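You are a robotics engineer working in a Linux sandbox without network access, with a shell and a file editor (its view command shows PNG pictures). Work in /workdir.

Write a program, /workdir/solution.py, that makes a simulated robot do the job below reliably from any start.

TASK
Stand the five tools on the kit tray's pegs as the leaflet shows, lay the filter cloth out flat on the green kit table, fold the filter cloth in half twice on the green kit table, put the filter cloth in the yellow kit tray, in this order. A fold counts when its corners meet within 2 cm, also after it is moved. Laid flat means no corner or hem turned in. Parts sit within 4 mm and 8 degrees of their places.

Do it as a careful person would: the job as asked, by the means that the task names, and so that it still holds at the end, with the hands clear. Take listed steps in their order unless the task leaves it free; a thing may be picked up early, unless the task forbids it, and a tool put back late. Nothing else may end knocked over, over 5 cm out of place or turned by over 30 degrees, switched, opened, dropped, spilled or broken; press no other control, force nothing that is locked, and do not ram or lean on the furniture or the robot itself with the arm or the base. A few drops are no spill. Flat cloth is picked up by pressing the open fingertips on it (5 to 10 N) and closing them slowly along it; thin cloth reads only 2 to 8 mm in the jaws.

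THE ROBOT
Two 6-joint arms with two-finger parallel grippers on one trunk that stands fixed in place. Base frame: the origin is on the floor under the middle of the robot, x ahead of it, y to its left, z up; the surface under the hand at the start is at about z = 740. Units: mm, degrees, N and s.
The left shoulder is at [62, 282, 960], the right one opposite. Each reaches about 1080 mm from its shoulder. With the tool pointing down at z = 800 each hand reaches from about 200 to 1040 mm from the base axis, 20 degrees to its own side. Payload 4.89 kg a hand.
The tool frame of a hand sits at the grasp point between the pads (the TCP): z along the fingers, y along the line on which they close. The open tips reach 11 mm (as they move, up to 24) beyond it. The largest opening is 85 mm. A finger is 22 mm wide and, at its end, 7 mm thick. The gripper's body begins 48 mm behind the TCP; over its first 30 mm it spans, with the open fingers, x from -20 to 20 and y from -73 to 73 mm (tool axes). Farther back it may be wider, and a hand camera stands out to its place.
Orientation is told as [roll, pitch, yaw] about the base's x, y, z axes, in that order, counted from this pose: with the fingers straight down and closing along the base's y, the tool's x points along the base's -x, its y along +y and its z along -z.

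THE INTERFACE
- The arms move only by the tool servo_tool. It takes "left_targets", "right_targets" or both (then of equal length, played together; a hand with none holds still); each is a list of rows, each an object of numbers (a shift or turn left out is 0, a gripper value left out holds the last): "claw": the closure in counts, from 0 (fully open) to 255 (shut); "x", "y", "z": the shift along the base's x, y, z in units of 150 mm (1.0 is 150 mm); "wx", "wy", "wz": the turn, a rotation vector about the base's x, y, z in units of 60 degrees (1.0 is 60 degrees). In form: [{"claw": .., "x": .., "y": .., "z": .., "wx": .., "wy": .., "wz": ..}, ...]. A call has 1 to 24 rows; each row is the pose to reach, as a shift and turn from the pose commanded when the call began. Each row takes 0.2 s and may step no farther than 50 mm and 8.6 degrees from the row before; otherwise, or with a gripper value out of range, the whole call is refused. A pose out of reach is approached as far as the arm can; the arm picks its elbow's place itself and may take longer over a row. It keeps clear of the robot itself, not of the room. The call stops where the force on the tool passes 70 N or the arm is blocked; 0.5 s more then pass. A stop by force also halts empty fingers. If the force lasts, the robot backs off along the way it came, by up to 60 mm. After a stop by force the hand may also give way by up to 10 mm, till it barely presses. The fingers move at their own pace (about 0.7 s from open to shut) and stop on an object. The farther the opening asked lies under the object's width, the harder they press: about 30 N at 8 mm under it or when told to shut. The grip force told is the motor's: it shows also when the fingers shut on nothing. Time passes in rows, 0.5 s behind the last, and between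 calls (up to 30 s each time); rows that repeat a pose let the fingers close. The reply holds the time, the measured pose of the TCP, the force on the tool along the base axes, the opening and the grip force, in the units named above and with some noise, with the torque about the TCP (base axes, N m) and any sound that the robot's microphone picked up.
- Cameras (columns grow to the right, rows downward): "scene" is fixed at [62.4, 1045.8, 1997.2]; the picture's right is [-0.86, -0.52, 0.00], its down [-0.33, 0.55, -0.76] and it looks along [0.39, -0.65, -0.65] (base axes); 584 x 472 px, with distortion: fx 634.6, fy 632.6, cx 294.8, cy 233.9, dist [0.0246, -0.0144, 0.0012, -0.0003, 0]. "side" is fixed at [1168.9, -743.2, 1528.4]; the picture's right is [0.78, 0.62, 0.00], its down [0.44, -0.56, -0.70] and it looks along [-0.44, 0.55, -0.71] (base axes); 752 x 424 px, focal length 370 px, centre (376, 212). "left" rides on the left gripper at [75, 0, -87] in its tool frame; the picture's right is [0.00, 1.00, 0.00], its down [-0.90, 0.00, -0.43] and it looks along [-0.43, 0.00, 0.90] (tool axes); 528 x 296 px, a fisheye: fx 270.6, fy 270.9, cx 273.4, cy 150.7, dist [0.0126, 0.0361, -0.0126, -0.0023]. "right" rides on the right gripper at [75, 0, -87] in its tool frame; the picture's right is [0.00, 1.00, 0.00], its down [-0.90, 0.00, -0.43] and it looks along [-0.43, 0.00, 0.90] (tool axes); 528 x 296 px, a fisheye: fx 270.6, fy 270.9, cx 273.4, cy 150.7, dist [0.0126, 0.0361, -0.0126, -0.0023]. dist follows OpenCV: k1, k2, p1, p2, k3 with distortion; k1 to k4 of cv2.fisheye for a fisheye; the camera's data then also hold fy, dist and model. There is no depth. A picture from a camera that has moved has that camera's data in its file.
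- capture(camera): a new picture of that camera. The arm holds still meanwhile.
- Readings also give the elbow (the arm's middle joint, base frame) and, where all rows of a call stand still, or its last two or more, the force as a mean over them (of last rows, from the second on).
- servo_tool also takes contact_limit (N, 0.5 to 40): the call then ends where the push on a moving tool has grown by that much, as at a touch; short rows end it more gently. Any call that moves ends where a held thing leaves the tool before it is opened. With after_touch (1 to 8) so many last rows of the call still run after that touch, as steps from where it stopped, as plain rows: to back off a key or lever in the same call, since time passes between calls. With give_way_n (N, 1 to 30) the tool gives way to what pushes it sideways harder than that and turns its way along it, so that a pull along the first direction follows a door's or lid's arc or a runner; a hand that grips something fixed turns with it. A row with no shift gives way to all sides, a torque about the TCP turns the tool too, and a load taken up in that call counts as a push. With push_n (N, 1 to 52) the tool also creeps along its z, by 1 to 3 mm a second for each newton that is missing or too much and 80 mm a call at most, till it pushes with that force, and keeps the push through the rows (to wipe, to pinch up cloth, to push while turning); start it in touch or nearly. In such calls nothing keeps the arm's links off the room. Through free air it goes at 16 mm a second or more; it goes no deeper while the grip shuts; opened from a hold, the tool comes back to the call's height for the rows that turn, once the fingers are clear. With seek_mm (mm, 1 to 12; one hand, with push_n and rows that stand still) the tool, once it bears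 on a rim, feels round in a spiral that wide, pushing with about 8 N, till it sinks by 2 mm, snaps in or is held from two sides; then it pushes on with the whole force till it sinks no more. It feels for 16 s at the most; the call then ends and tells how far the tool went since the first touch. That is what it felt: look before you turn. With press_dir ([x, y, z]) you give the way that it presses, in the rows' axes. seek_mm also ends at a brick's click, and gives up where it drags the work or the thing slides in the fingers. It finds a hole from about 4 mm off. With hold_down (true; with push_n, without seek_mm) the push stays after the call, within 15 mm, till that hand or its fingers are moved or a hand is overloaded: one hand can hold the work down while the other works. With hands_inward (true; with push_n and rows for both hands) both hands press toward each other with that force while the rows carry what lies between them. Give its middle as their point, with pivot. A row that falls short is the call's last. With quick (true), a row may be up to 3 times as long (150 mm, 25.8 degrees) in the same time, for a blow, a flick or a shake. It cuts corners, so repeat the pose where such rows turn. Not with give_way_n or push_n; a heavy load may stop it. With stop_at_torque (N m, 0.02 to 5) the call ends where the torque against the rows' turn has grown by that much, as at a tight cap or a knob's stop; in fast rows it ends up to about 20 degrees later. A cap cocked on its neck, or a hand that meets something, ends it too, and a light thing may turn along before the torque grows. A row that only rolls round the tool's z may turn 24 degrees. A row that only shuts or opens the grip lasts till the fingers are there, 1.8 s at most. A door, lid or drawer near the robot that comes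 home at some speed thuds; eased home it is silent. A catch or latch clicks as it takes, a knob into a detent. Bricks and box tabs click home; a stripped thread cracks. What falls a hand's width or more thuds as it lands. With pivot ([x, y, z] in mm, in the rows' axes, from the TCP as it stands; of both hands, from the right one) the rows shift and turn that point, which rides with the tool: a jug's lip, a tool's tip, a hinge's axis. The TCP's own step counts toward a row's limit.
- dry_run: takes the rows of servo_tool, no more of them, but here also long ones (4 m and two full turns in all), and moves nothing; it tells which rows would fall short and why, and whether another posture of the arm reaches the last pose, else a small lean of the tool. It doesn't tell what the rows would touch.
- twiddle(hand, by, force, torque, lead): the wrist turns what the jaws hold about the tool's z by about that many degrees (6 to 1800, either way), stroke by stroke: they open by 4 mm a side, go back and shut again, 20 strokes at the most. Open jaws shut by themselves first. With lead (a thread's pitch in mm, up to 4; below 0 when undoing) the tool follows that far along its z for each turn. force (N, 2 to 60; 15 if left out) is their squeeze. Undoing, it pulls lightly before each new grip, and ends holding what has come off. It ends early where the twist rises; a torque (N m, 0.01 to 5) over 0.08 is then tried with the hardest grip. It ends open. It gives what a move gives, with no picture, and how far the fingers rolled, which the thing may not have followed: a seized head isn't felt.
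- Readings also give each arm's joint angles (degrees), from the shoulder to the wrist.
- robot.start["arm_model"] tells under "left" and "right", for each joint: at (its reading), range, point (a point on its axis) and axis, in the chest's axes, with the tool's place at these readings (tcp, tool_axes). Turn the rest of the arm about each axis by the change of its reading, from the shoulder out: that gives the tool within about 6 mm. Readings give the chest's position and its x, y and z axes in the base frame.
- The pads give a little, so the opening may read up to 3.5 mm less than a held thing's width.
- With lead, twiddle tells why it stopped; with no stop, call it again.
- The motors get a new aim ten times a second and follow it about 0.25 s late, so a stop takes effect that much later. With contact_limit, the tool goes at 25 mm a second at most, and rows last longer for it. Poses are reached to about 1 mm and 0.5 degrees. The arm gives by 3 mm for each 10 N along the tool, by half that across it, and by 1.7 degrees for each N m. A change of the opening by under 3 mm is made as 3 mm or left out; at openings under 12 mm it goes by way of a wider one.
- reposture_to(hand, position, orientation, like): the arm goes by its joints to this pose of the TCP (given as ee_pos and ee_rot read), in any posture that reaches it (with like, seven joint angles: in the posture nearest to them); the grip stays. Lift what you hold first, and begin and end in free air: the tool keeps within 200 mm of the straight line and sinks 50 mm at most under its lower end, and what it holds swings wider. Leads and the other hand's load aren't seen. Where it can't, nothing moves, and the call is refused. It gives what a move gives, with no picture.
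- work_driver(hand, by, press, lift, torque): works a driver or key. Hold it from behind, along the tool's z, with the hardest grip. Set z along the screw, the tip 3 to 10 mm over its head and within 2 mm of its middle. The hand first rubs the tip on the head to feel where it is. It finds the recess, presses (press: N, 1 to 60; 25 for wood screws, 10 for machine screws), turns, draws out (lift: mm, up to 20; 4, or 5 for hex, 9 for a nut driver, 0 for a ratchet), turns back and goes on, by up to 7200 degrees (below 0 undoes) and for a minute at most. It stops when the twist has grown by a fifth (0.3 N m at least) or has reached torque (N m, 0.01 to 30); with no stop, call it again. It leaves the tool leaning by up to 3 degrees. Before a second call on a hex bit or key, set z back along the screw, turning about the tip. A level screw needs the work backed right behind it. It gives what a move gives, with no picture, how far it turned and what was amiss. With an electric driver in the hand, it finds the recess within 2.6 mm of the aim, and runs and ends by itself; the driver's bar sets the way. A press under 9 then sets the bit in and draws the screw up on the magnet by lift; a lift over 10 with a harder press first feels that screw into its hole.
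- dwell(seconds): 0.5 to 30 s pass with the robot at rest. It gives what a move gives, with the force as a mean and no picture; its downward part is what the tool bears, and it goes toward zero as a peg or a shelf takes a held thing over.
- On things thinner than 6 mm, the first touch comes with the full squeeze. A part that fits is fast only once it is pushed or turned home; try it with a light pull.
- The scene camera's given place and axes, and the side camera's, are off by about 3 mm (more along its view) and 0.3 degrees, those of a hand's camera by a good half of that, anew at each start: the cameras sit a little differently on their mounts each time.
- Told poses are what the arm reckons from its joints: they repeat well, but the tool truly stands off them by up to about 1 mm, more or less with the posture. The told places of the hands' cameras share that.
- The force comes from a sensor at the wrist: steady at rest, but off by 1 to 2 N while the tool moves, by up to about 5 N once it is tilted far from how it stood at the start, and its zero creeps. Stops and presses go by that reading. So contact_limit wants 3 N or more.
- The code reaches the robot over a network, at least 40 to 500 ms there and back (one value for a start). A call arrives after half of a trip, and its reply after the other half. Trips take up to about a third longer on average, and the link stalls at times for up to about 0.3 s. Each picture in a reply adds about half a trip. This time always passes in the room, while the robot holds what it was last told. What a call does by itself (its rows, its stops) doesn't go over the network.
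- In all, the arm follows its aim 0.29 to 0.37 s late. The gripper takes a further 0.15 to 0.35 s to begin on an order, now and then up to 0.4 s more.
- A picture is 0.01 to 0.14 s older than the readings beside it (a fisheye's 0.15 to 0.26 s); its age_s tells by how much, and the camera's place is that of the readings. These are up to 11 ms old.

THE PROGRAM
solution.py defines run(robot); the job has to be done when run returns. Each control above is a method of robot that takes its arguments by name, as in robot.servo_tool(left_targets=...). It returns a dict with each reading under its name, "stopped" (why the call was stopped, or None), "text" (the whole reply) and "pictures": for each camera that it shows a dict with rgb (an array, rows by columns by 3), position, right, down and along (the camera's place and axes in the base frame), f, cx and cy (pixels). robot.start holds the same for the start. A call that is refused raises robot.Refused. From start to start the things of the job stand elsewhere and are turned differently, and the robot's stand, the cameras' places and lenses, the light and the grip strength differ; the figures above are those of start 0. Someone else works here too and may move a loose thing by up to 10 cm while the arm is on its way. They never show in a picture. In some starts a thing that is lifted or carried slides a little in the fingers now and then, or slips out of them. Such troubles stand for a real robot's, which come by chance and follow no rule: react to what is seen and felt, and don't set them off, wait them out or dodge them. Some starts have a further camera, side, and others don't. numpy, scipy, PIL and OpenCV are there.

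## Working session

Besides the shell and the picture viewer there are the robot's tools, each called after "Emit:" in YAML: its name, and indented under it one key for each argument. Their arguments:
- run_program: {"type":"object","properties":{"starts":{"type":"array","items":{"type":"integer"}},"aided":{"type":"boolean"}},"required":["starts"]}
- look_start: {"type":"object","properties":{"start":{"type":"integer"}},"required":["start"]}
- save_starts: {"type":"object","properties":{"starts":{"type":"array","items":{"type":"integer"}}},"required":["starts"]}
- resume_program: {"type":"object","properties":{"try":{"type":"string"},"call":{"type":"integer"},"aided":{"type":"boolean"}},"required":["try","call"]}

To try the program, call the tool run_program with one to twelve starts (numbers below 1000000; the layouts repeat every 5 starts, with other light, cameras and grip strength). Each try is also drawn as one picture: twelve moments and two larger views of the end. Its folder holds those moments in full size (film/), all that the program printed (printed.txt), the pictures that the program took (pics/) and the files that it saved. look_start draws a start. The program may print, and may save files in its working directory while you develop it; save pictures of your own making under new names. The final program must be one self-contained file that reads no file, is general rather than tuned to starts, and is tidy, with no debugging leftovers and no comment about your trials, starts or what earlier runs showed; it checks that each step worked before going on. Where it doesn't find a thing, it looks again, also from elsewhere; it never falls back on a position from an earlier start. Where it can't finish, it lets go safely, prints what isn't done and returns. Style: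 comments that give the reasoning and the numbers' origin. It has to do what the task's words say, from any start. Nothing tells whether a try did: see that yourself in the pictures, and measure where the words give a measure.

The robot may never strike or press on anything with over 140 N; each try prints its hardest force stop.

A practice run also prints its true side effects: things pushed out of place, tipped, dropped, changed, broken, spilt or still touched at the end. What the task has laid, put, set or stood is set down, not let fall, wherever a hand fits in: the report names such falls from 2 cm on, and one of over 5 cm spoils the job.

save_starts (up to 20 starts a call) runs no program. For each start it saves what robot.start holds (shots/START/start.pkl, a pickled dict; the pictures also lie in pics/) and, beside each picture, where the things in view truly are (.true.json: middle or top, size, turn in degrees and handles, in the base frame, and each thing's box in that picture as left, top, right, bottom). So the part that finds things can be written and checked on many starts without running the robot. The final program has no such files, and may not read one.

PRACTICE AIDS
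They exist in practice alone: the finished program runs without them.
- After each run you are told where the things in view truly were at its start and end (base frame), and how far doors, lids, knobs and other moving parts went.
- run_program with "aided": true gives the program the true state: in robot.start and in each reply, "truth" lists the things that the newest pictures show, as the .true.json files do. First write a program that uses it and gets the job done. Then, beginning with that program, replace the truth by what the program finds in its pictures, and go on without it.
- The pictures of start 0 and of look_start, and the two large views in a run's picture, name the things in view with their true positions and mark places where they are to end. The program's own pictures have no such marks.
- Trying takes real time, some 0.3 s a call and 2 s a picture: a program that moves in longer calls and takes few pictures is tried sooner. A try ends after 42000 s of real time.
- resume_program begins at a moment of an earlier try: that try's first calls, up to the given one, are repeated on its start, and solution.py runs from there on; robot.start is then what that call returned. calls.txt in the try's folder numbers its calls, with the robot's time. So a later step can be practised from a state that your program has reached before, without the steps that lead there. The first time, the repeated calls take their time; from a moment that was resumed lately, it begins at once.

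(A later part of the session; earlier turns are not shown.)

```bash
cd /workdir; cat src/55_clothwork.py src/60_run.py
```

```text
# --------------------------------------------------------------------------
# The cloth's steps.  Hung from two points, the cloth sheds every fold that the fingers don't hold,
# and the table's edge combs it out.  So each laying shows better places to take it for the next.
# --------------------------------------------------------------------------
# The cloth's sides after 0, 1 and 2 folds; a fold's loop takes up some 3 mm.
FOLDED = np.array([(LONG, SHORT), (SHORT, LONG / 2 - 3), (LONG / 2 - 3, SHORT / 2 - 3)])
# A corner that is taken along its bisector is held this far from its tip.
EAR = 55.0
# The half that ends up on top comes out some 4 mm the longer, so the crease is set off toward it.
CREASE_OFFSET = 2.0
# The folded cloth is stiff enough to stand out this far over the table's edge.
OVERHANG = 32.0


def corner_grip(tip, end):
    """The spot and the outer finger's bearing for a corner at the first (-1) or last (1) end of an edge, or alone (0)."""
    way = tip.way - 45 * end
    return tip.point - (HEM if end else EAR) * heading(way) - end * INSET * heading(way + 90), way


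class ClothWork:
    def __init__(self, bench):
        self.bench = bench
        self.rig = bench.rig
        self.hands = ClothHands(bench)
        self.near = None
        self.in_bin = True
        # How many folds have been made since the cloth was seen flat, and which way it was last laid.
        self.folds = 0
        self.last_way = None
        # The share of the cloth that lay open at each look, and the spots wiped since it was last laid.
        self.shares = []
        self.wiped = []

    def tray_side(self):
        tray = self.bench.tray
        return from_frame(tray.place, tray.half * [(1, 1), (1, -1), (-1, 1), (-1, -1)])[:, 1].max()

    def place_for(self, width):
        """The middle of the best place for the open cloth, so wide along the table's edge, and the room around it."""
        bench, half = self.bench, np.array([LONG + SHORT - width, width]) / 2
        border = np.array([p for s in np.linspace(-1, 1, 60) for p in ((s, 1), (1, s))]) * half
        tray_room = np.arange(-40.0, 60.0, 2.0)
        middles = np.array([(bench.front + 14 + half[0], self.tray_side() + half[1] + room) for room in tray_room])
        bin_room = np.full(len(middles), 100.0) if bench.bin.place is None else box_distance(
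            bench.bin.place, bench.bin.half, middles[:, None] + border).min(axis=1)
        room = np.minimum(np.minimum(tray_room, bin_room), 36.0)
        # Where it does not fit, its left side at least is to lie free, to be taken next.
        best = room.argmax() if room.max() >= 0 else np.argmax(np.minimum(bin_room, 10.0) + 0.1 * tray_room)
        return middles[best], room.max()

    # ---- looking ----

    def overview(self):
        """The outline from as close as the cloth's size allows, by two views in which the fingers hide different parts."""
        bench, pictures = self.bench, []
        ahead, aside, height = ((100, 95, 280), (-10, 70, 215), (20, 50, 150))[self.folds]
        x = np.clip(self.near[0] + ahead, bench.front + 100, bench.front + 145)
        hand = "left" if self.near[1] > 20 else "right"
        for side in (-1, 1):
            pos = above((x, self.near[1] + side * aside), height)
            bench.travel_alone(hand, pos, within_reach(hand, pos, facing(30 * side, -14)), gap=0.0)
            pictures.append(self.rig.picture(hand))
        if hand == "right":
            bench.gauge_front(pictures[0])
        bench.follow_boxes(pictures)
        outline = Outline(bench, pictures, self.near, bench.floor(self.near) + 1 + 3 * self.folds)
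        off, self.near = abs(outline.middle[1] - self.near[1]), outline.middle
        return outline if off < 100 else self.overview()

    def search(self):
        """Find the cloth anywhere on the table, by what it hides at the height of a heap's girth."""
        bench = self.bench
        near = self.near if self.near is not None else bench.heap[0][:2] if bench.heap is not None else MEETING
        try:
            outline = Outline(bench, bench.look_over(2), near, 25.0)
        except Trouble:
            outline = Outline(bench, bench.look_over(len(LOOKOUTS)), near)
        self.near = outline.middle
        return outline

    def folds_seen(self, outline):
        """Whether the outline is that of the cloth flat or neatly folded, as it should be by now."""
        _, sides, corners = outline.rectangle()
        excess = sides - FOLDED[self.folds]
        fill = len(outline.cells) * CELL ** 2 / sides.prod()
        print("folds", self.folds, "excess", excess, "fill %.3f" % fill, "flaws", [int(c.flaw) for c in corners], _)  # DBG
        if self.folds == 0:
            return np.abs(excess).max() < 9 and fill > 0.975 and max(tip.flaw for tip in corners) < CLEAN
        return excess.min() > -9 and excess.max() < 17 and excess.sum() < 25 and fill > 0.94

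    # ---- taking hold ----

    def plan_corners(self, corners, turn=0.0):
        wishes = {hand: (*corner_grip(*corner), turn) for hand, corner in corners.items()}
        # Both fingers have to stand on the table.
        if any(min(spot[0], (spot + SPAN * heading(way))[0]) < self.bench.front + 6 for spot, way, _ in wishes.values()):
            return np.inf, None
        return self.hands.plan_grips(wishes)

    def take_corners(self, corners, turn=0.0):
        """Pinch {hand: (tip, end)}, after a last look at each from close by."""
        _, rots = self.plan_corners(corners, turn)
        self.bench.travel({hand: reaching(hand, above(tip.point - 25 * heading(tip.way), 60), rots[hand], MAX_GAP)
                           for hand, (tip, _) in corners.items()}, MAX_GAP)
        spots, ways = {}, {}
        for hand, (tip, end) in corners.items():
            outline = Outline(self.bench, [self.rig.picture(hand)], tip.point)
            seen = outline.corner(tip.point, tip.way)
            print(hand, "corner", tip.point, int(tip.way), int(tip.flaw), "->", seen.point, int(seen.way), int(seen.flaw))  # DBG
            if np.linalg.norm(outline.cells - tip.point, axis=1).min() > 45:
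                raise Trouble("the cloth is no longer where it was")
            if seen.flaw > 1.5 * CLEAN or dist(seen.point, tip.point) > 10:
                seen = tip
            spots[hand], ways[hand] = corner_grip(tip._replace(point=seen.point), end)
        self.hands.pinch(spots, rots, ways)

    def take_heap(self):
        """Take a fold of the heap, as high up as there is one, and well away from any wall under it."""
        bench, outline = self.bench, self.search()
        bench.heap = None
        hand = "left" if outline.middle[1] > -60 else "right"
        cells = outline.cells
        depth = ndimage.distance_transform_edt(outline.mask)[outline.mask] * CELL
        walls = np.min([box_distance(place, half, cells) for place, half, _ in bench.obstacles()], axis=0)
        far = np.linalg.norm(cells - arm_base(hand)[:2], axis=1) - 890
        spot = cells[np.argmax(np.minimum(depth, 45) + 2 * np.minimum(walls, 50) - 0.3 * np.maximum(far, 0))]
        rot = reaching(hand, above(spot, 100), facing(outward(hand, spot)))[1]
        bench.travel_alone(hand, *tips_at(above(spot, 100), rot), gap=52.0, lowest=130)
        for height in (40.0, 20.0):
            self.rig.move(hand, *tips_at(above(spot, height), rot), contact_limit=TOUCH)
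            self.rig.jaws({hand: 0.0})
            if self.rig.gap(hand) > ONE_LAYER:
                self.hands.held[hand], self.hands.outer[hand] = (above(spot, height), rot), 1.0
                return
            self.rig.jaws({hand: 52.0})
        self.hands.pinch({hand: spot}, {hand: rot})

    # ---- opening it ----

    def lay_in_line(self):
        """The one holding hand lays the cloth out along the table's front, toward its own side."""
        hand, = self.hands.held
        end = np.array([self.bench.front + 125, 330.0 if hand == "left" else self.tray_side() + 60])
        self.bench.park(OTHER[hand])
        self.hands.touch_down(90 * SIDE[hand], end, 400.0, rots={hand: facing(0)}, low=14.0, flatter=1.2)
        self.hands.release(hand)
        self.near, self.last_way = end - (0, 140 * SIDE[hand]), None

    def lay_open(self, way, side):
        """Hang the cloth between the hands, and lay it out away from the robot (0) or toward it (180).

        `side` is the length of the side that they hold, or None if it is no whole side.
        """
        bench, hands = self.bench, self.hands
        turn = yawed(90 - bearing(hands.held["left"][0] - hands.held["right"][0]))
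        rots = {hand: turn * rot for hand, (_, rot) in hands.held.items()}
        height = LONG + SHORT - (side or SHORT) - HEM + 22
        aloft = np.array([bench.front + 100, self.place_for(side or LONG)[0][1]])
        hands.lead(hands.station(hands.middle(), 0.7 * height), hands.station(aloft, height, 90, rots))
        if side is None or hands.width() < side - 2 * INSET - 7:
            hands.stretch(max(LONG, hands.width() + 10))
        side = side or (LONG if hands.width() > SHORT else SHORT)
        (x, y), _ = self.place_for(side)
        y = max(y, self.tray_side() + 18 + hands.width() / 2)
        self.near, self.last_way, self.wiped = np.array([x, y]), way, []
        depth = LONG + SHORT - side
        hanging, end = depth - HEM, x + (depth / 2 - HEM) * heading(way)[0]
        if way:
            hands.touch_down(way, np.array([end, y]), hanging, low=5.0)
            return hands.unpinch()

        def station(at, height):
            return hands.station(np.array([at, y]), height)

        def free(hand, limit):
            """How far the hand gets before the bin or a tool is in its way."""
            return next((at for at in np.arange(bench.front + 100, limit, 10.0) if clearance(
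                bench.obstacles(), *hand_spheres(*tips_at(*station(at + SPAN / 2 + 10, 0)[hand], SPAN), SPAN)) < 2), limit)
        # Upright, the hands reach only so far; the rest of the way they slide the cloth.
        end = free("left", end)
        reached = free("right", min(end, 860.0))
        hands.lead(station(bench.front - 35, hanging), station(bench.front - 40, 80), station(reached - 60, 45), station(reached, 5))
        spots = {hand: point[:2] + (10, -30 * SIDE[hand]) for hand, (point, _) in hands.held.items()}
        hands.unpinch()
        if end > reached + 3:
            hands.slide(spots, np.array([end - reached, 0.0]), {hand: facing(-90) for hand in HANDS})
            hands.rise(HANDS)

    def relay(self, outline):
        """Lay the cloth anew by the best two places to hold it; gives whether there are any.

        Costs are in square mm of flaw.  A straight stretch as long as a side is most likely a free edge,
        least so where the hands last held the cloth; any other one is a fold, but better than two mere tips.
        """
        holds = []
        for first, last, flaw in outline.sides():
            length = dist(first.point, last.point)
            side = next((side for side in (LONG, SHORT) if -24 < length - side < 12), None)
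            cost = 1500 - 2 * length if side is None else 8 * np.clip(12 - self.place_for(side)[1], 0, 40)
            holds.append((cost + 0.3 * flaw, (first, -1), (last, 1), side))
        for first, last in itertools.permutations(outline.tips, 2):
            length = dist(corner_grip(first, 0)[0], corner_grip(last, 0)[0])
            if length > NARROWEST and left_of(last.point - first.point) @ (outline.middle - first.point) > -25:
                holds.append((1900 - 2 * length, (first, 0), (last, 0), None))
        plans = []
        for (cost, first, last, side), way in itertools.product(holds, (0, 180)):
            out = bearing(last[0].point - first[0].point) - 90
            if self.last_way is not None:
                cost += 1.5 * (180 - abs(wrap(out - self.last_way)))
            if abs(wrap(way - out)) < 105:
                corners = dict(zip(HANDS if way else HANDS[::-1], (first, last)))
                plans.append((cost + first[0].flaw + last[0].flaw + 0.5 * way, corners, wrap(way - out), way, side))
        plans.sort(key=lambda plan: plan[0])
        print("plans", *[(int(p[0]), *[p[1][h][0].point.astype(int).tolist() for h in HANDS], p[1]["left"][1], *p[3:]) for p in plans[:4]])  # DBG
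        for _, corners, turn, way, side in plans:
            if self.plan_corners(corners, turn)[0] < 200:
                self.take_corners(corners, turn)
                self.lay_open(way, side)
                return True
        return False

    def smooth(self, outline):
        """Wipe out corners and hems that are turned in by too little to fall open; gives whether there were any."""
        count = len(self.wiped)
        for point, way, depth in outline.notches():
            if depth > 34 or len(self.wiped) > min(count + 1, 5) or any(dist(point, other) < 50 for other in self.wiped):
                continue
            length = min(2 * depth + 30, 80.0)
            spot = point - (length + 4) * heading(way)
            cost, rots = min((self.hands.plan_grips({hand: (spot, way, 0.0)}, length) for hand in HANDS), key=lambda plan: plan[0])
            print("wipe", point, int(way), int(depth), cost)  # DBG
            if rots:
                self.wiped.append(point)
                (hand, rot), = rots.items()
                self.hands.wipe(hand, spot, way, rot, length)
        return len(self.wiped) > count

    def open_further(self, outline):
        share = len(outline.cells) * CELL ** 2 / (LONG * SHORT)
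        if share > 0.87 and self.smooth(outline):
            return
        self.shares.append(share)
        # Folds that four layings have not undone are shaken up by a fresh start.
        stuck = len(self.shares) > 4 and max(self.shares[-4:]) < min(max(self.shares[:-4]) + 0.02, 0.87)
        if stuck or not self.relay(outline):
            self.shares = []
            self.take_heap()

    # ---- folding and stowing ----

    def fold_once(self, outline):
        """Both hands lift the cloth by its midline, so that the halves hang together, and lay it down."""
        hands = self.hands
        place, sides, _ = outline.rectangle()
        way = wrap(place[2] - 45, 180) + 45
        across = heading(wrap(way - 45, 180) + 135)
        spots = {hand: place[:2] - CREASE_OFFSET * heading(way) + SIDE[hand] * (sides[1] / 2 - INSET - 2) * across
                 for hand in HANDS}
        _, rots = hands.plan_grips({hand: (spot, way, 0.0) for hand, spot in spots.items()})
        if rots is None:
            raise Trouble("the fingers can't get at the cloth's midline")
        self.bench.travel({hand: tips_at(above(spots[hand], 45), rots[hand], SPAN) for hand in HANDS}, SPAN)
        hands.pinch(spots, rots)
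        self.folds, self.near = 1, np.array([min(place[0], self.bench.front + 165), place[1]])
        hands.touch_down(way, self.near + (LONG / 4 - SPAN / 2) * heading(way), (LONG - SPAN) / 2)
        hands.sweep_off(way)

    def fold_again(self, outline):
        """The same with one hand, whose wide pinch takes in both layers and makes a ridge stiff enough to stand out."""
        hands = self.hands
        place, _, _ = outline.rectangle()
        yaw = wrap(place[2] + 135, 180) - 45
        spot = place[:2] + CREASE_OFFSET * heading(yaw + 90)
        rot = reaching("right", above(spot, 45), facing(yaw))[1]
        self.bench.travel_alone("right", *tips_at(above(spot, 45), rot, 80.0), gap=80.0)
        hands.pinch({"right": spot}, {"right": rot}, span=80.0, push=8.0, least=FOUR_LAYERS)
        # The new fold ends near the table's edge, where both hands get at it.
        end = np.array([self.bench.front + 58, max(self.tray_side() + 130, -120.0)])
        self.folds, self.near = 2, end + (35, 0)
        # The outer corners sag by some 15 mm.
        hands.touch_down(180, end, SHORT / 2 - 40 + 15, rots={"right": facing(-90)})
        hands.sweep_off(180)

    def stow(self, outline):
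        """A pinch from above would miss the lower of four layers, and they would shift.

        So the left hand slides the fold out over the table's edge, where the right one takes it by its faces.
        """
        rig, bench, hands = self.rig, self.bench, self.hands
        bench.gauge_box(bench.tray)
        place, sides, _ = outline.rectangle()
        y, askew = place[1], wrap(place[2] - 90, 180)
        by = np.array([bench.front - OVERHANG + sides[1] / 2 - place[0], 0.0])
        # The elbow's end stop lets the hand lean by some 80 degrees here.
        leaning = facing(-90, 72, 0)
        grip = above((bench.front - 5, y), 3) - tip_reach(0) * tool_axes(leaning)[:, 2]
        way_in = [(above((bench.front - 80, y), 130), facing(-90)), (grip - 45 * tool_axes(leaning)[:, 2], leaning)]
        bench.travel({"right": way_in[0]}, 66.0)
        stopped = rig.move("right", *way_in[1])
        hands.slide({"left": place[:2]}, by, {"left": facing(askew)}, gap=70.0, turn=-askew, hold_down=True)
        stopped = stopped or rig.move("right", grip, speed=120)
        rig.jaws({"right": 0.0})
        if stopped or not FOUR_LAYERS < rig.gap("right") < 12:
            rig.jaws({"right": 66.0})
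            rig.move("right", *way_in[1])
            rig.shift("left", np.r_[OVERHANG + 18, 0, 0], speed=60, push_n=5.0, press_dir=[0, 0, -1])
            bench.park("left")
            rig.move("right", *way_in[0])
            raise Trouble(stopped or "the fingers have missed the folded cloth")
        bench.park("left")
        hands.held["right"] = (above((bench.front - 5, y), -3), leaning)
        # The cloth is laid in over the tray's left wall, and ends in the middle of its compartment.
        tray, hanging = bench.tray.place, sides[1] - OVERHANG + 5
        wall, upright = bench.tray.half[1], facing(tray[2])
        self.near = from_frame(tray, COMPARTMENT)
        steps = [(wall + 75, hanging + 33), (wall, 100), (wall - 52, 55), (wall - 102, 42), (sides[1] / 2 - hanging, 16)]
        stations = [hands.station(from_frame(tray, (COMPARTMENT[0], aside)), height, rots={"right": upright})
                    for aside, height in steps]
        hands.lead(hands.station(np.array([bench.front + 10, y]), 45, rots={"right": facing(-90, 40, 0)}),
                   hands.station(np.array([bench.front + 80, y]), hanging + 33, rots={"right": facing(-90)}), stations[0],
                   speed=150)
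        hands.lead(*stations[1:], speed=150)
        hands.sweep_off(tray[2] - 90)

    # ---- the whole step ----

    def recover(self):
        """Hands on the table let go; of hands in the air, one keeps the cloth, to lay it out anew."""
        rig, hands = self.rig, self.hands
        hands.held = {hand: (rig.pos(hand) + tip_reach(0) * tool_axes(rig.rot(hand))[:, 2], rig.rot(hand))
                      for hand in hands.held}
        if any(point[2] > TABLE_Z + 25 for point, _ in hands.held.values()):
            self.folds = 0
            keeper = next((hand for hand in HANDS[::-1] if hand in hands.held and rig.gap(hand) > ONE_LAYER), None)
            for hand in set(hands.held) - {keeper}:
                hands.release(hand)
        elif hands.held:
            hands.unpinch()
        if not hands.held:
            self.search()

    def advance(self):
        """Look at the cloth and take it one step on; gives whether it is seen folded in the tray."""
        if self.in_bin and not self.hands.held:
            self.take_heap()
        if self.hands.held:
            self.lay_in_line()
        if self.in_bin and self.bench.bin.place is not None:
            self.bench.gauge_box(self.bench.bin)
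        self.in_bin = False
        outline = self.overview()
        if not self.folds_seen(outline):
            if self.folds:
                self.folds = 0
                raise Trouble("the fold has come out askew")
            self.open_further(outline)
        elif self.folds == 2 and self.bench.floor(outline.middle):
            return True
        else:
            (self.fold_once, self.fold_again, self.stow)[self.folds](outline)
        return False

    def finish(self):
        """Lay the cloth flat, fold it twice and stow it; gives whether that worked."""
        troubled = False
        for _ in range(30):
            try:
                if troubled:
                    self.recover()
                troubled = False
                if self.advance():
                    return True
            except Trouble as trouble:
                print(f"filter cloth: {trouble}")
                troubled = True
        return False

# --------------------------------------------------------------------------
# The job.
# --------------------------------------------------------------------------
def stand_clear(bench):
    """Lower what a hand may still hold, let go, and take the hands away from the table."""
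    rig = bench.rig
    for hand in HANDS:
        if rig.squeeze(hand) > 1 and rig.gap(hand) > ONE_LAYER:
            rig.move(hand, above(rig.pos(hand), 30), speed=25, contact_limit=TOUCH)
            rig.jaws({hand: min(rig.gap(hand) + 30, MAX_GAP)})
    bench.travel(PARKED)


def run(robot):
    bench = Bench(Rig(robot))
    tool_work, cloth_work = ToolWork(bench), ClothWork(bench)
    off_their_pegs, stowed = bench.tools, False
    try:
        try:
            bench.survey()
        except Trouble:
            bench.survey(len(LOOKOUTS))
        off_their_pegs = tool_work.stand_all()
        stowed = cloth_work.finish()
        off_their_pegs = tool_work.misplaced()
    except Trouble as trouble:
        print(f"giving up: {trouble}")
    try:
        stand_clear(bench)
    except Trouble as trouble:
        print(f"the hands are not clear: {trouble}")
    for tool in off_their_pegs:
        print(f"not done: the {tool.name} is not seen on its peg")
    if not stowed:
        print("not done: the filter cloth is not seen folded in the tray")
```

```bash
cd /workdir; cat src/30_world.py
```

```text
# --------------------------------------------------------------------------
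# The bench: what stands where, and how the hands get about without touching it.
# --------------------------------------------------------------------------
# The tray's own x points from the cloth's compartment to the pegs; measured from close pictures.
PEGS = np.array([(113.0, y) for y in (100.0, 55.7, 2.0, -51.4, -97.3)])
PEG_TOP, TRAY_FLOOR, TRAY_WALL = 25.5, 4.0, 30.0
COMPARTMENT, COMPARTMENT_HALF = np.array([-43.0, 0.0]), np.array([110.0, 123.0])
# The green mat ends this far short of the table's edge.
RIM = 4.0
# Places from which the hands look over the table (TCP x, y, height), nearest first.
LOOKOUTS = [{"left": (730, 200, 290), "right": (730, -420, 290)},
            {"left": (770, 380, 270), "right": (700, -90, 270)},
            {"left": (690, 40, 250), "right": (770, -560, 270)}]
PARKED = {"left": (above((580, 460), 250), facing(0)), "right": (above((600, -520), 250), facing(0))}
# All of the table top that the arms can reach, as a grid.
GRID_STEP = 6.0
GRID = np.stack(np.meshgrid(np.arange(480, 1200, GRID_STEP), np.arange(-860, 660, GRID_STEP), indexing="ij"), -1)


def level(points, height):
    """Points of the table top, raised to a height."""
    points = np.asarray(points, float)
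    return np.concatenate([points, np.full(points.shape[:-1] + (1,), TABLE_Z + height)], -1)


def from_frame(place, points):
    ahead = heading(place[2])
    return np.asarray(place[:2]) + np.asarray(points) @ np.array([ahead, left_of(ahead)])


def box_distance(place, half, points):
    """Distance of points from a rectangle on the table, or a disc if `half` is one number; negative inside."""
    if np.ndim(half) == 0:
        return np.linalg.norm(points - np.asarray(place[:2]), axis=-1) - half
    ahead = heading(place[2])
    beyond = np.abs((points - np.asarray(place[:2])) @ np.array([ahead, left_of(ahead)]).T) - half
    return np.linalg.norm(np.maximum(beyond, 0.0), axis=-1) + np.minimum(beyond.max(axis=-1), 0.0)


def hand_spheres(pos, rot, gap):
    """Centres and radii of spheres that stand for fingers, links, body, camera and wrist."""
    tip, half = tip_reach(gap), gap / 2
    finger = [(6, half + 3.5, tip - 4, 5), (6, half + 6, tip - 22, 8), (4, half + 12, tip - 42, 14),
              (0, half / 2 + 36, -48, 18), (0, 42, -72, 22)]
    parts = np.array([(sx * x, sy * y, z, r) for x, y, z, r in finger for sx in (1, -1) for sy in (1, -1)]
                     + [(0, 0, -70, 22), (0, 0, -115, 40), (0, 0, -170, 45), (0, 0, -242, 60), (82, 0, -101, 26)])
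    return pos + parts[:, :3] @ tool_axes(rot).T, parts[:, 3]


def clearance(obstacles, centres, radii):
    """The least distance between spheres and upright boxes (place, half size, height)."""
    least = 1000.0
    for place, half, height in obstacles:
        aside = box_distance(place, half, centres[:, :2])
        over = centres[:, 2] - TABLE_Z - height
        apart = np.hypot(np.maximum(aside, 0), np.maximum(over, 0)) + np.minimum(np.maximum(aside, over), 0)
        least = min(least, float((apart - radii).min()))
    return least


def find_peg(picture, guess, reach=9.0):
    """The middle of the peg top near a guess, or None.  The top is a bright disc, 27 mm wide."""
    span = np.arange(-reach - 20, reach + 20.1, 0.5)
    patch = np.asarray(guess) + np.stack(np.meshgrid(span, span, indexing="ij"), -1)
    light = picture.sample(np.ascontiguousarray(picture.tint[..., 1]), level(patch, PEG_TOP), smooth=True)
    yellow = picture.sample(picture.classes, level(patch, PEG_TOP)) == YELLOW
    radius = np.hypot(*np.meshgrid(*[np.arange(-18, 18.1, 0.5)] * 2))
    disc, ring = radius < 13, (radius > 15) & (radius < 18)
    contrast = cv2.filter2D(np.log(light + 20), -1, disc / disc.sum() - ring / ring.sum())
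    contrast[cv2.filter2D(yellow.astype(np.float32), -1, (radius < 15) / (radius < 15).sum()) < 0.97] = 0
    contrast[np.linalg.norm(patch - guess, axis=-1) > reach] = 0
    peak = np.unravel_index(contrast.argmax(), contrast.shape)
    if contrast[peak] < 0.1:
        return None
    # Along each ray the top ends where it first gets a tenth darker; a circle is fitted to these ends.
    ways = np.array([heading(a) for a in range(0, 360, 6)])
    radii = np.arange(8, 19, 0.2)
    rays = ndimage.map_coordinates(light, np.moveaxis(peak + 2 * ways[:, None] * radii[:, None], -1, 0), order=1)
    darker = rays < 0.9 * np.median(rays[:, :8])
    ends = (ways * radii[darker.argmax(axis=1)][:, None])[darker.any(axis=1)]
    if len(ends) < 30:
        return None
    circle = optimize.least_squares(lambda c: np.linalg.norm(ends - c[:2], axis=1) - c[2], [0, 0, 13.5],
                                    loss="soft_l1", f_scale=0.5)
    good = 11.5 < circle.x[2] < 16 and np.median(np.abs(circle.fun)) < 0.8
    return patch[peak] + circle.x[:2] if good else None


class Bench:
    """What is known of the table and the things on it."""

    def __init__(self, rig):
        self.rig = rig
        self.tools = make_tools()
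        self.tray = Thing("kit tray", loft((0, 157, 127, 2), (TRAY_WALL, 157, 127, 2)), [YELLOW], [([YELLOW], 0.3)])
        self.bin = Thing("cloth bin", loft((0, 110, 135, 2), (45, 110, 135, 2)), [BLUE], [([BLUE], 0.2)])
        self.front = None
        self.top = None
        self.green = np.zeros(GRID.shape[:2], bool)
        self.heap = None
        self.gauged = False

    # ---- getting about ----

    def obstacles(self, but=None):
        boxes = [] if self.heap is None else [self.heap]
        for thing in [self.tray, self.bin, *self.tools]:
            if thing is but or thing.place is None:
                continue
            if thing not in self.tools:
                for side in np.array([(1, 0), (-1, 0), (0, 1), (0, -1)]):
                    wall = np.r_[from_frame(thing.place, side * (thing.half - 3)), thing.place[2]]
                    boxes.append((wall, np.where(side, 3.0, thing.half), thing.height))
                if thing is self.tray:
                    row = np.r_[from_frame(thing.place, (PEGS[0, 0], 0)), thing.place[2]]
                    boxes.append((row, thing.half - (PEGS[0, 0], 0), PEG_TOP))
            elif len(thing.place) == 3:
                boxes.append((thing.place, thing.half[0] if thing.round else thing.half, thing.height + TRAY_FLOOR))
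            else:
                middle = from_frame(thing.place, [thing.height / 2, 0])
                boxes.append((np.r_[middle, thing.place[2]], np.array([thing.height / 2, thing.half[0]]), 56.0))
        return boxes

    def room(self, points, but=None):
        """How far points of the table top are from the nearest thing."""
        boxes = [(box.place, box.half, 0) for box in (self.tray, self.bin) if box.place is not None]
        return np.min([box_distance(place, half, np.asarray(points)) for place, half, _ in boxes + self.obstacles(but)], axis=0)

    def route(self, hand, pos, rot, lowest=0.0):
        """Waypoints to a pose: up, across at the lowest height that clears everything, and down."""
        start, turned = self.rig.aim[hand]
        pos = np.asarray(pos, float)
        middle = (start + pos) / 2
        # The wrist must not roll through its end stop, which lies opposite the arm's own bearing.
        rolls = [wrap(bearing(tool_axes(r)[:, 1]) - 90 - outward(hand, p) - 10 * SIDE[hand])
                 for p, r in ((start, turned), (pos, rot))]
        if abs(rolls[0] - rolls[1]) > 150:
            halfway = facing(outward(hand, middle) + 10 * SIDE[hand] + np.mean(rolls))
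        else:
            halfway = between((start, turned), (pos, rot), 0.5)[1]
        obstacles, gap = self.obstacles(), self.rig.gap(hand)
        for height in np.arange(max(lowest, 70.0), max(lowest, 190.0) + 1, 20.0):
            way = [(above(p, max(p[2] - TABLE_Z, height)), r) for p, r in ((start, turned), (middle, halfway), (pos, rot))]
            if all(clearance(obstacles, *hand_spheres(p, r, gap)) > 14 for p, r in poses_along(way)):
                break
        return [(p, within_reach(hand, p, r, 3.0)) for p, r in way] + [(pos, rot)]

    def low_way(self, start, goal, tool):
        """Spots, 24 mm apart, that lead a tool round the other things and keep it off the table's edge."""
        radius = min(tool.half.max(), 28.0)
        inland = ndimage.distance_transform_edt(self.top) * GRID_STEP
        toll = 1 + np.clip(130 - inland, 0, None) ** 2 / 500 + 500.0 * (GRID[..., 0] > max(start[0], goal[0]) + 60)
        for place, half, height in self.obstacles(but=tool):
            apart = box_distance(place, half, GRID) - radius
            toll += (height / 45) ** 2 * (np.clip(40 - apart, 0, 35) ** 2 / 700 + 8.0 * (apart < 6))
        index = np.arange(toll.size).reshape(toll.shape)
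        pairs = [(index[:-1], index[1:]), (index[:, :-1], index[:, 1:]),
                 (index[:-1, :-1], index[1:, 1:]), (index[:-1, 1:], index[1:, :-1])]
        first, second = (np.concatenate([pair[i].ravel() for pair in pairs]) for i in (0, 1))
        cells, toll = GRID.reshape(-1, 2), toll.ravel()
        cost = np.linalg.norm(cells[first] - cells[second], axis=1) * (toll[first] + toll[second])
        here, there = (np.linalg.norm(cells - p[:2], axis=1).argmin() for p in (start, goal))
        graph = sparse.coo_matrix((cost, (first, second)), shape=(len(cells), len(cells)))
        _, onward = csgraph.dijkstra(graph, directed=False, indices=there, return_predecessors=True)
        way = [here]
        while way[-1] != there:
            way.append(onward[way[-1]])
        line = ndimage.uniform_filter1d(np.vstack([start[:2], start[:2], cells[way[1:-1]], goal, goal]), 3, axis=0)
        run = np.r_[0.0, np.linalg.norm(np.diff(line, axis=0), axis=1).cumsum()]
        marks = np.linspace(0.0, run[-1], 2 + int(run[-1] / 24))
        return np.stack([np.interp(marks, run, column) for column in line.T], -1)

    def travel(self, goals, gap=None, lowest=0.0):
        """Take empty hands to poses."""
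        goals = {hand: goal for hand, goal in goals.items()
                 if dist(goal[0], self.rig.aim[hand][0]) > 0.3 or (goal[1] * self.rig.aim[hand][1].inv()).magnitude() > 0.01}
        if goals:
            stopped = self.rig.follow({hand: self.route(hand, *goal, lowest) for hand, goal in goals.items()}, gap=gap)
            if stopped:
                raise Trouble(stopped)

    def park(self, hand):
        self.travel({hand: PARKED[hand]})

    def travel_alone(self, hand, pos, rot, gap=MAX_GAP, lowest=0.0):
        """Take one hand to a pose and the other out of its way."""
        other = OTHER[hand]
        if dist(self.rig.aim[other][0][:2], pos[:2]) < 300 and dist(self.rig.aim[hand][0][:2], pos[:2]) < 250:
            self.park(other)
        self.travel({hand: (pos, rot), other: PARKED[other]}, gap, lowest)

    # ---- finding things ----

    def look_over(self, count):
        """Pictures of the table from so many lookouts per hand."""
        pictures = []
        for spots in LOOKOUTS[:count]:
            self.travel({hand: (above(spot, spot[2]), facing(0, -10)) for hand, spot in spots.items()}, MAX_GAP, 190)
            pictures += [self.rig.picture(hand) for hand in HANDS]
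        return pictures

    def survey(self, count=2):
        """Find the table's outline, the tray, the bin and the tools afresh."""
        pictures = self.look_over(count)
        seen = np.array([picture.sample(picture.classes, level(GRID, 0)) for picture in pictures])
        self.green |= ndimage.binary_opening((seen == GREEN).any(axis=0), iterations=2)
        labels, _ = ndimage.label(self.green)
        cells = np.argwhere(labels == 1 + np.bincount(labels.ravel(), minlength=2)[1:].argmax())
        if len(cells) < 2000:
            raise Trouble("the green table is not in sight")
        hull = cv2.convexHull(cells[:, ::-1].astype(np.int32))
        self.top = cv2.fillConvexPoly(np.zeros(labels.shape, np.uint8), hull, 1) > 0
        # The mat begins, on average, half a cell before its first cell.
        middle = np.abs(GRID[0, :, 1] + 100) < 300
        self.front = float(np.mean(GRID[self.top.argmax(axis=0)[middle], 0, 0])) - RIM - GRID_STEP / 2
        self.bin.place = self.find_box(self.bin, pictures)
        tray = self.find_box(self.tray, pictures)
        if tray is None:
            raise Trouble("the kit tray is not in sight")
        if tray is not self.tray.place:
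            self.tray.place, self.gauged = tray, False
        for tool in self.tools:
            tool.place = self.find_tool(tool, pictures)
        self.heap = self.find_heap(pictures)
        return pictures

    def find_heap(self, pictures):
        """A box round the heaped cloth: beige that hides the table, nearer to the bin than the leaflet is."""
        seen = np.array([picture.sample(picture.classes, level(GRID, 30.0)) for picture in pictures])
        covered = (seen == BEIGE).any(axis=0) & ~np.isin(seen, [GREEN, BLUE]).any(axis=0) & self.top
        labels, count = ndimage.label(ndimage.binary_opening(covered, iterations=2))
        patches = [cells for cells in (GRID[labels == i + 1] for i in range(count)) if len(cells) > 120]
        if not patches or self.bin.place is None:
            return None
        cells = min(patches, key=lambda cells: dist(cells.mean(axis=0), self.bin.place[:2]))
        middle, size, yaw = cv2.minAreaRect(cells.astype(np.float32))
        return np.r_[middle, yaw], np.array(size) / 2, 90.0

    def find_box(self, box, pictures, keep=0.93):
        """A box covers the cells at which no picture shows the table, neither at its foot nor at its rim."""
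        seen = np.array([p.sample(p.classes, level(GRID, h)) for p in pictures for h in (0.0, box.height)])
        table = (seen == GREEN).any(axis=0)
        coloured = np.isin(seen, box.colours).any(axis=0) & ~table & self.top
        labels, _ = ndimage.label(ndimage.binary_closing(coloured, iterations=2))
        cells = GRID[labels == 1 + np.bincount(labels.ravel(), minlength=2)[1:].argmax()]
        if len(cells) < 300:
            return None
        middle, _, yaw = cv2.minAreaRect(cells.astype(np.float32))
        near = np.linalg.norm(GRID - middle, axis=-1) < 300
        points, votes = GRID[near], (1.0 * coloured - table)[near]

        def score(place):
            return np.clip(0.5 - box_distance(place, box.half, points) / GRID_STEP, 0, 1) @ votes
        place = max((climb(score, [*middle, yaw + turn], [16, 16, 8], 6) for turn in (0, 90)), key=score)
        # A box that is seen only in part fits in more ways than one: it stays where it was if that fits as well.
        if box.place is not None and score(box.place) > keep * score(place):
            return box.place
        return np.r_[place[:2], wrap(place[2], 180)]

    def candidates(self, tool, pictures, heights):
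        """Patches of the table over which, at these heights, the pictures show only the tool's colours."""
        seen = np.array([picture.sample(picture.classes, level(GRID, h)) for picture in pictures for h in heights])
        # One cell's leeway, as the cameras are off by a few mm and the crevice tool is thin.
        fitting = ndimage.binary_dilation(np.isin(seen, tool.colours), np.ones((1, 3, 3))).sum(axis=0)
        likely = (fitting >= 0.8 * (seen != HIDDEN).sum(axis=0)) & np.isin(seen, tool.marks[0][0]).any(axis=0)
        likely &= self.top & (np.linalg.norm(np.abs(GRID) - ARM_BASE[:2], axis=-1) < 1150)
        if BLUE in tool.colours and self.bin.place is not None:
            likely &= box_distance(self.bin.place, self.bin.half, GRID) > 12
        labels, count = ndimage.label(likely)
        patches = [GRID[labels == i + 1] for i in range(count)]
        return sorted((cells for cells in patches if 3 <= len(cells) <= 500), key=len, reverse=True)[:6]

    def floor(self, xy):
        """The height of what a thing stands on there."""
        for box, height in ((self.tray, TRAY_FLOOR), (self.bin, 8.0)):
            if box.place is not None and box_distance(box.place, box.half, np.asarray(xy[:2])) < 0:
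                return height
        return 0.0

    def find_tool(self, tool, pictures):
        """The place, standing or fallen, that explains the pictures best; None if none does."""
        def tried(guess, rounds):
            floor = self.floor(guess)
            views = sorted((p for p in pictures if p.sample(p.classes, level([[guess[:2]]], 20))[0, 0] != HIDDEN),
                           key=lambda p: dist(p.origin, above(guess, 0)))[:2]
            place = tool.fit(views, guess, rounds=rounds, floor=floor)
            solid = tool.solid(place, floor)
            # A sliver that peeps out from behind a finger proves nothing.
            shown = max((np.mean(p.sample(p.classes, solid) != HIDDEN) for p in views), default=0.0)
            return tool.match(views, solid, tool.marks) * min(shown / 0.7, 1.0), place

        if tool.place is not None:
            quality, place = tried(tool.place, 5)
            if quality > 0.8:
                return place
        found = [] if tool.place is None else [(quality, place)]
        found += [tried([*cells.mean(axis=0), yaw], 3)
                  for cells in self.candidates(tool, pictures, tool.height * np.array([0.15, 0.45, 0.75]))
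                  for yaw in ((0,) if tool.round else (0, 90))]
        quality, place = max(found, key=lambda item: item[0], default=(0.0, None))
        if quality < 0.8:
            for cells in self.candidates(tool, pictures, [18.0]):
                middle = cells.mean(axis=0)
                lengthwise = bearing(np.linalg.svd(cells - middle, full_matrices=False)[2][0])
                for turn in (0, 90, 180, 270) if len(cells) > 25 else ():
                    foot = middle - 0.45 * tool.height * heading(lengthwise + turn)
                    worth, fallen = tried([*foot, lengthwise + turn, 90, 90, 0], 3)
                    found.append((worth - 0.05, fallen))
            quality, place = max(found, key=lambda item: item[0], default=(0.0, None))
        return tried(place, 6)[1] if quality > 0.6 else None

    def gauge_tray(self):
        """Place the tray by its pegs, seen with the wrist at three rolls.

        The camera's mounting error turns with the wrist and the pegs don't, so both come out.
        """
        in_tray = sum(tool.place is not None and self.floor(tool.place) == TRAY_FLOOR for tool in self.tools)
        height = 190 if in_tray else 120
        for flip in (0, 180):
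            place = self.tray.place + [0, 0, flip]
            sights = []
            for roll in (-80, 0, 90):
                pos = above(from_frame(place, PEGS[2]) + 25 * heading(self.tray.place[2] + roll), height)
                self.travel_alone("right", pos, within_reach("right", pos, facing(self.tray.place[2] + roll)))
                picture = self.rig.picture("right")
                for peg in PEGS:
                    found = find_peg(picture, from_frame(place, peg), 14.0)
                    if found is not None:
                        sights.append((picture, picture.project(above(found, PEG_TOP)), peg))
            if len(sights) >= max(len(PEGS) - in_tray, 1):
                break
        else:
            raise Trouble("the pegs are not in sight")
        # How far the tray's yaw and the mounting error may be off; the latter, once found, stays as it is.
        known = self.rig.mount_error["right"]
        spread = np.r_[2.0, np.repeat([2.0, 0.2], 3) * (0.1 if known.any() else 1.0)]

        def misfit(unknown):
            errors = [(unknown[2:] - np.r_[place[2], known]) / spread]
            for picture, pixel, peg in sights:
                picture.remount(unknown[3:])
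                errors.append((picture.on_level(pixel, PEG_TOP) - from_frame(unknown[:3], peg)) / 0.4)
            return np.concatenate(errors)
        solved = optimize.least_squares(misfit, np.r_[place, np.zeros(6)], loss="soft_l1").x
        self.tray.place, self.rig.mount_error["right"] = solved[:3], solved[3:]
        self.gauged = True

    def gauge_box(self, box):
        """Place the tray or the bin anew, by two views from above it."""
        hand, pictures = "left" if box.place[1] > 0 else "right", []
        for aside in (70, -70):
            pos = above((min(box.place[0], 800.0), box.place[1] + aside), 260)
            self.travel({hand: (pos, within_reach(hand, pos, facing(0)))}, 0.0)
            pictures.append(self.rig.picture(hand))
        found = self.find_box(box, pictures, keep=0.985)
        box.place = box.place if found is None else found

    def follow_boxes(self, pictures):
        """Find the tray or the bin again if the table shows where it stood."""
        for box in (self.tray, self.bin):
            if box.place is not None:
                cells = level(GRID[box_distance(box.place, box.half, GRID) < -8][None], 0)
                if np.any([picture.sample(picture.classes, cells) == GREEN for picture in pictures], axis=0).sum() > 25:
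                    self.gauge_box(box)

    def gauge_front(self, picture):
        """Place the table's front edge more finely, by a picture from above it."""
        xs, ys = self.front + np.arange(-15, 25, 0.5), picture.origin[1] + np.arange(-200, 201, 5.0)
        seen = picture.sample(picture.classes, level(np.stack(np.meshgrid(xs, ys, indexing="ij"), -1), 0))
        plain = (seen[0] != HIDDEN) & (seen[0] != GREEN) & (seen[-10:] == GREEN).all(axis=0)
        if plain.sum() > 10:
            self.front = float(np.median(xs[(seen[:, plain] == GREEN).argmax(axis=0)])) - RIM

    def peg(self, tool):
        return from_frame(self.tray.place, PEGS[self.tools.index(tool)])

    def on_peg(self, tool):
        return tool.place is not None and len(tool.place) == 3 and dist(tool.place[:2], self.peg(tool)) < 12
```

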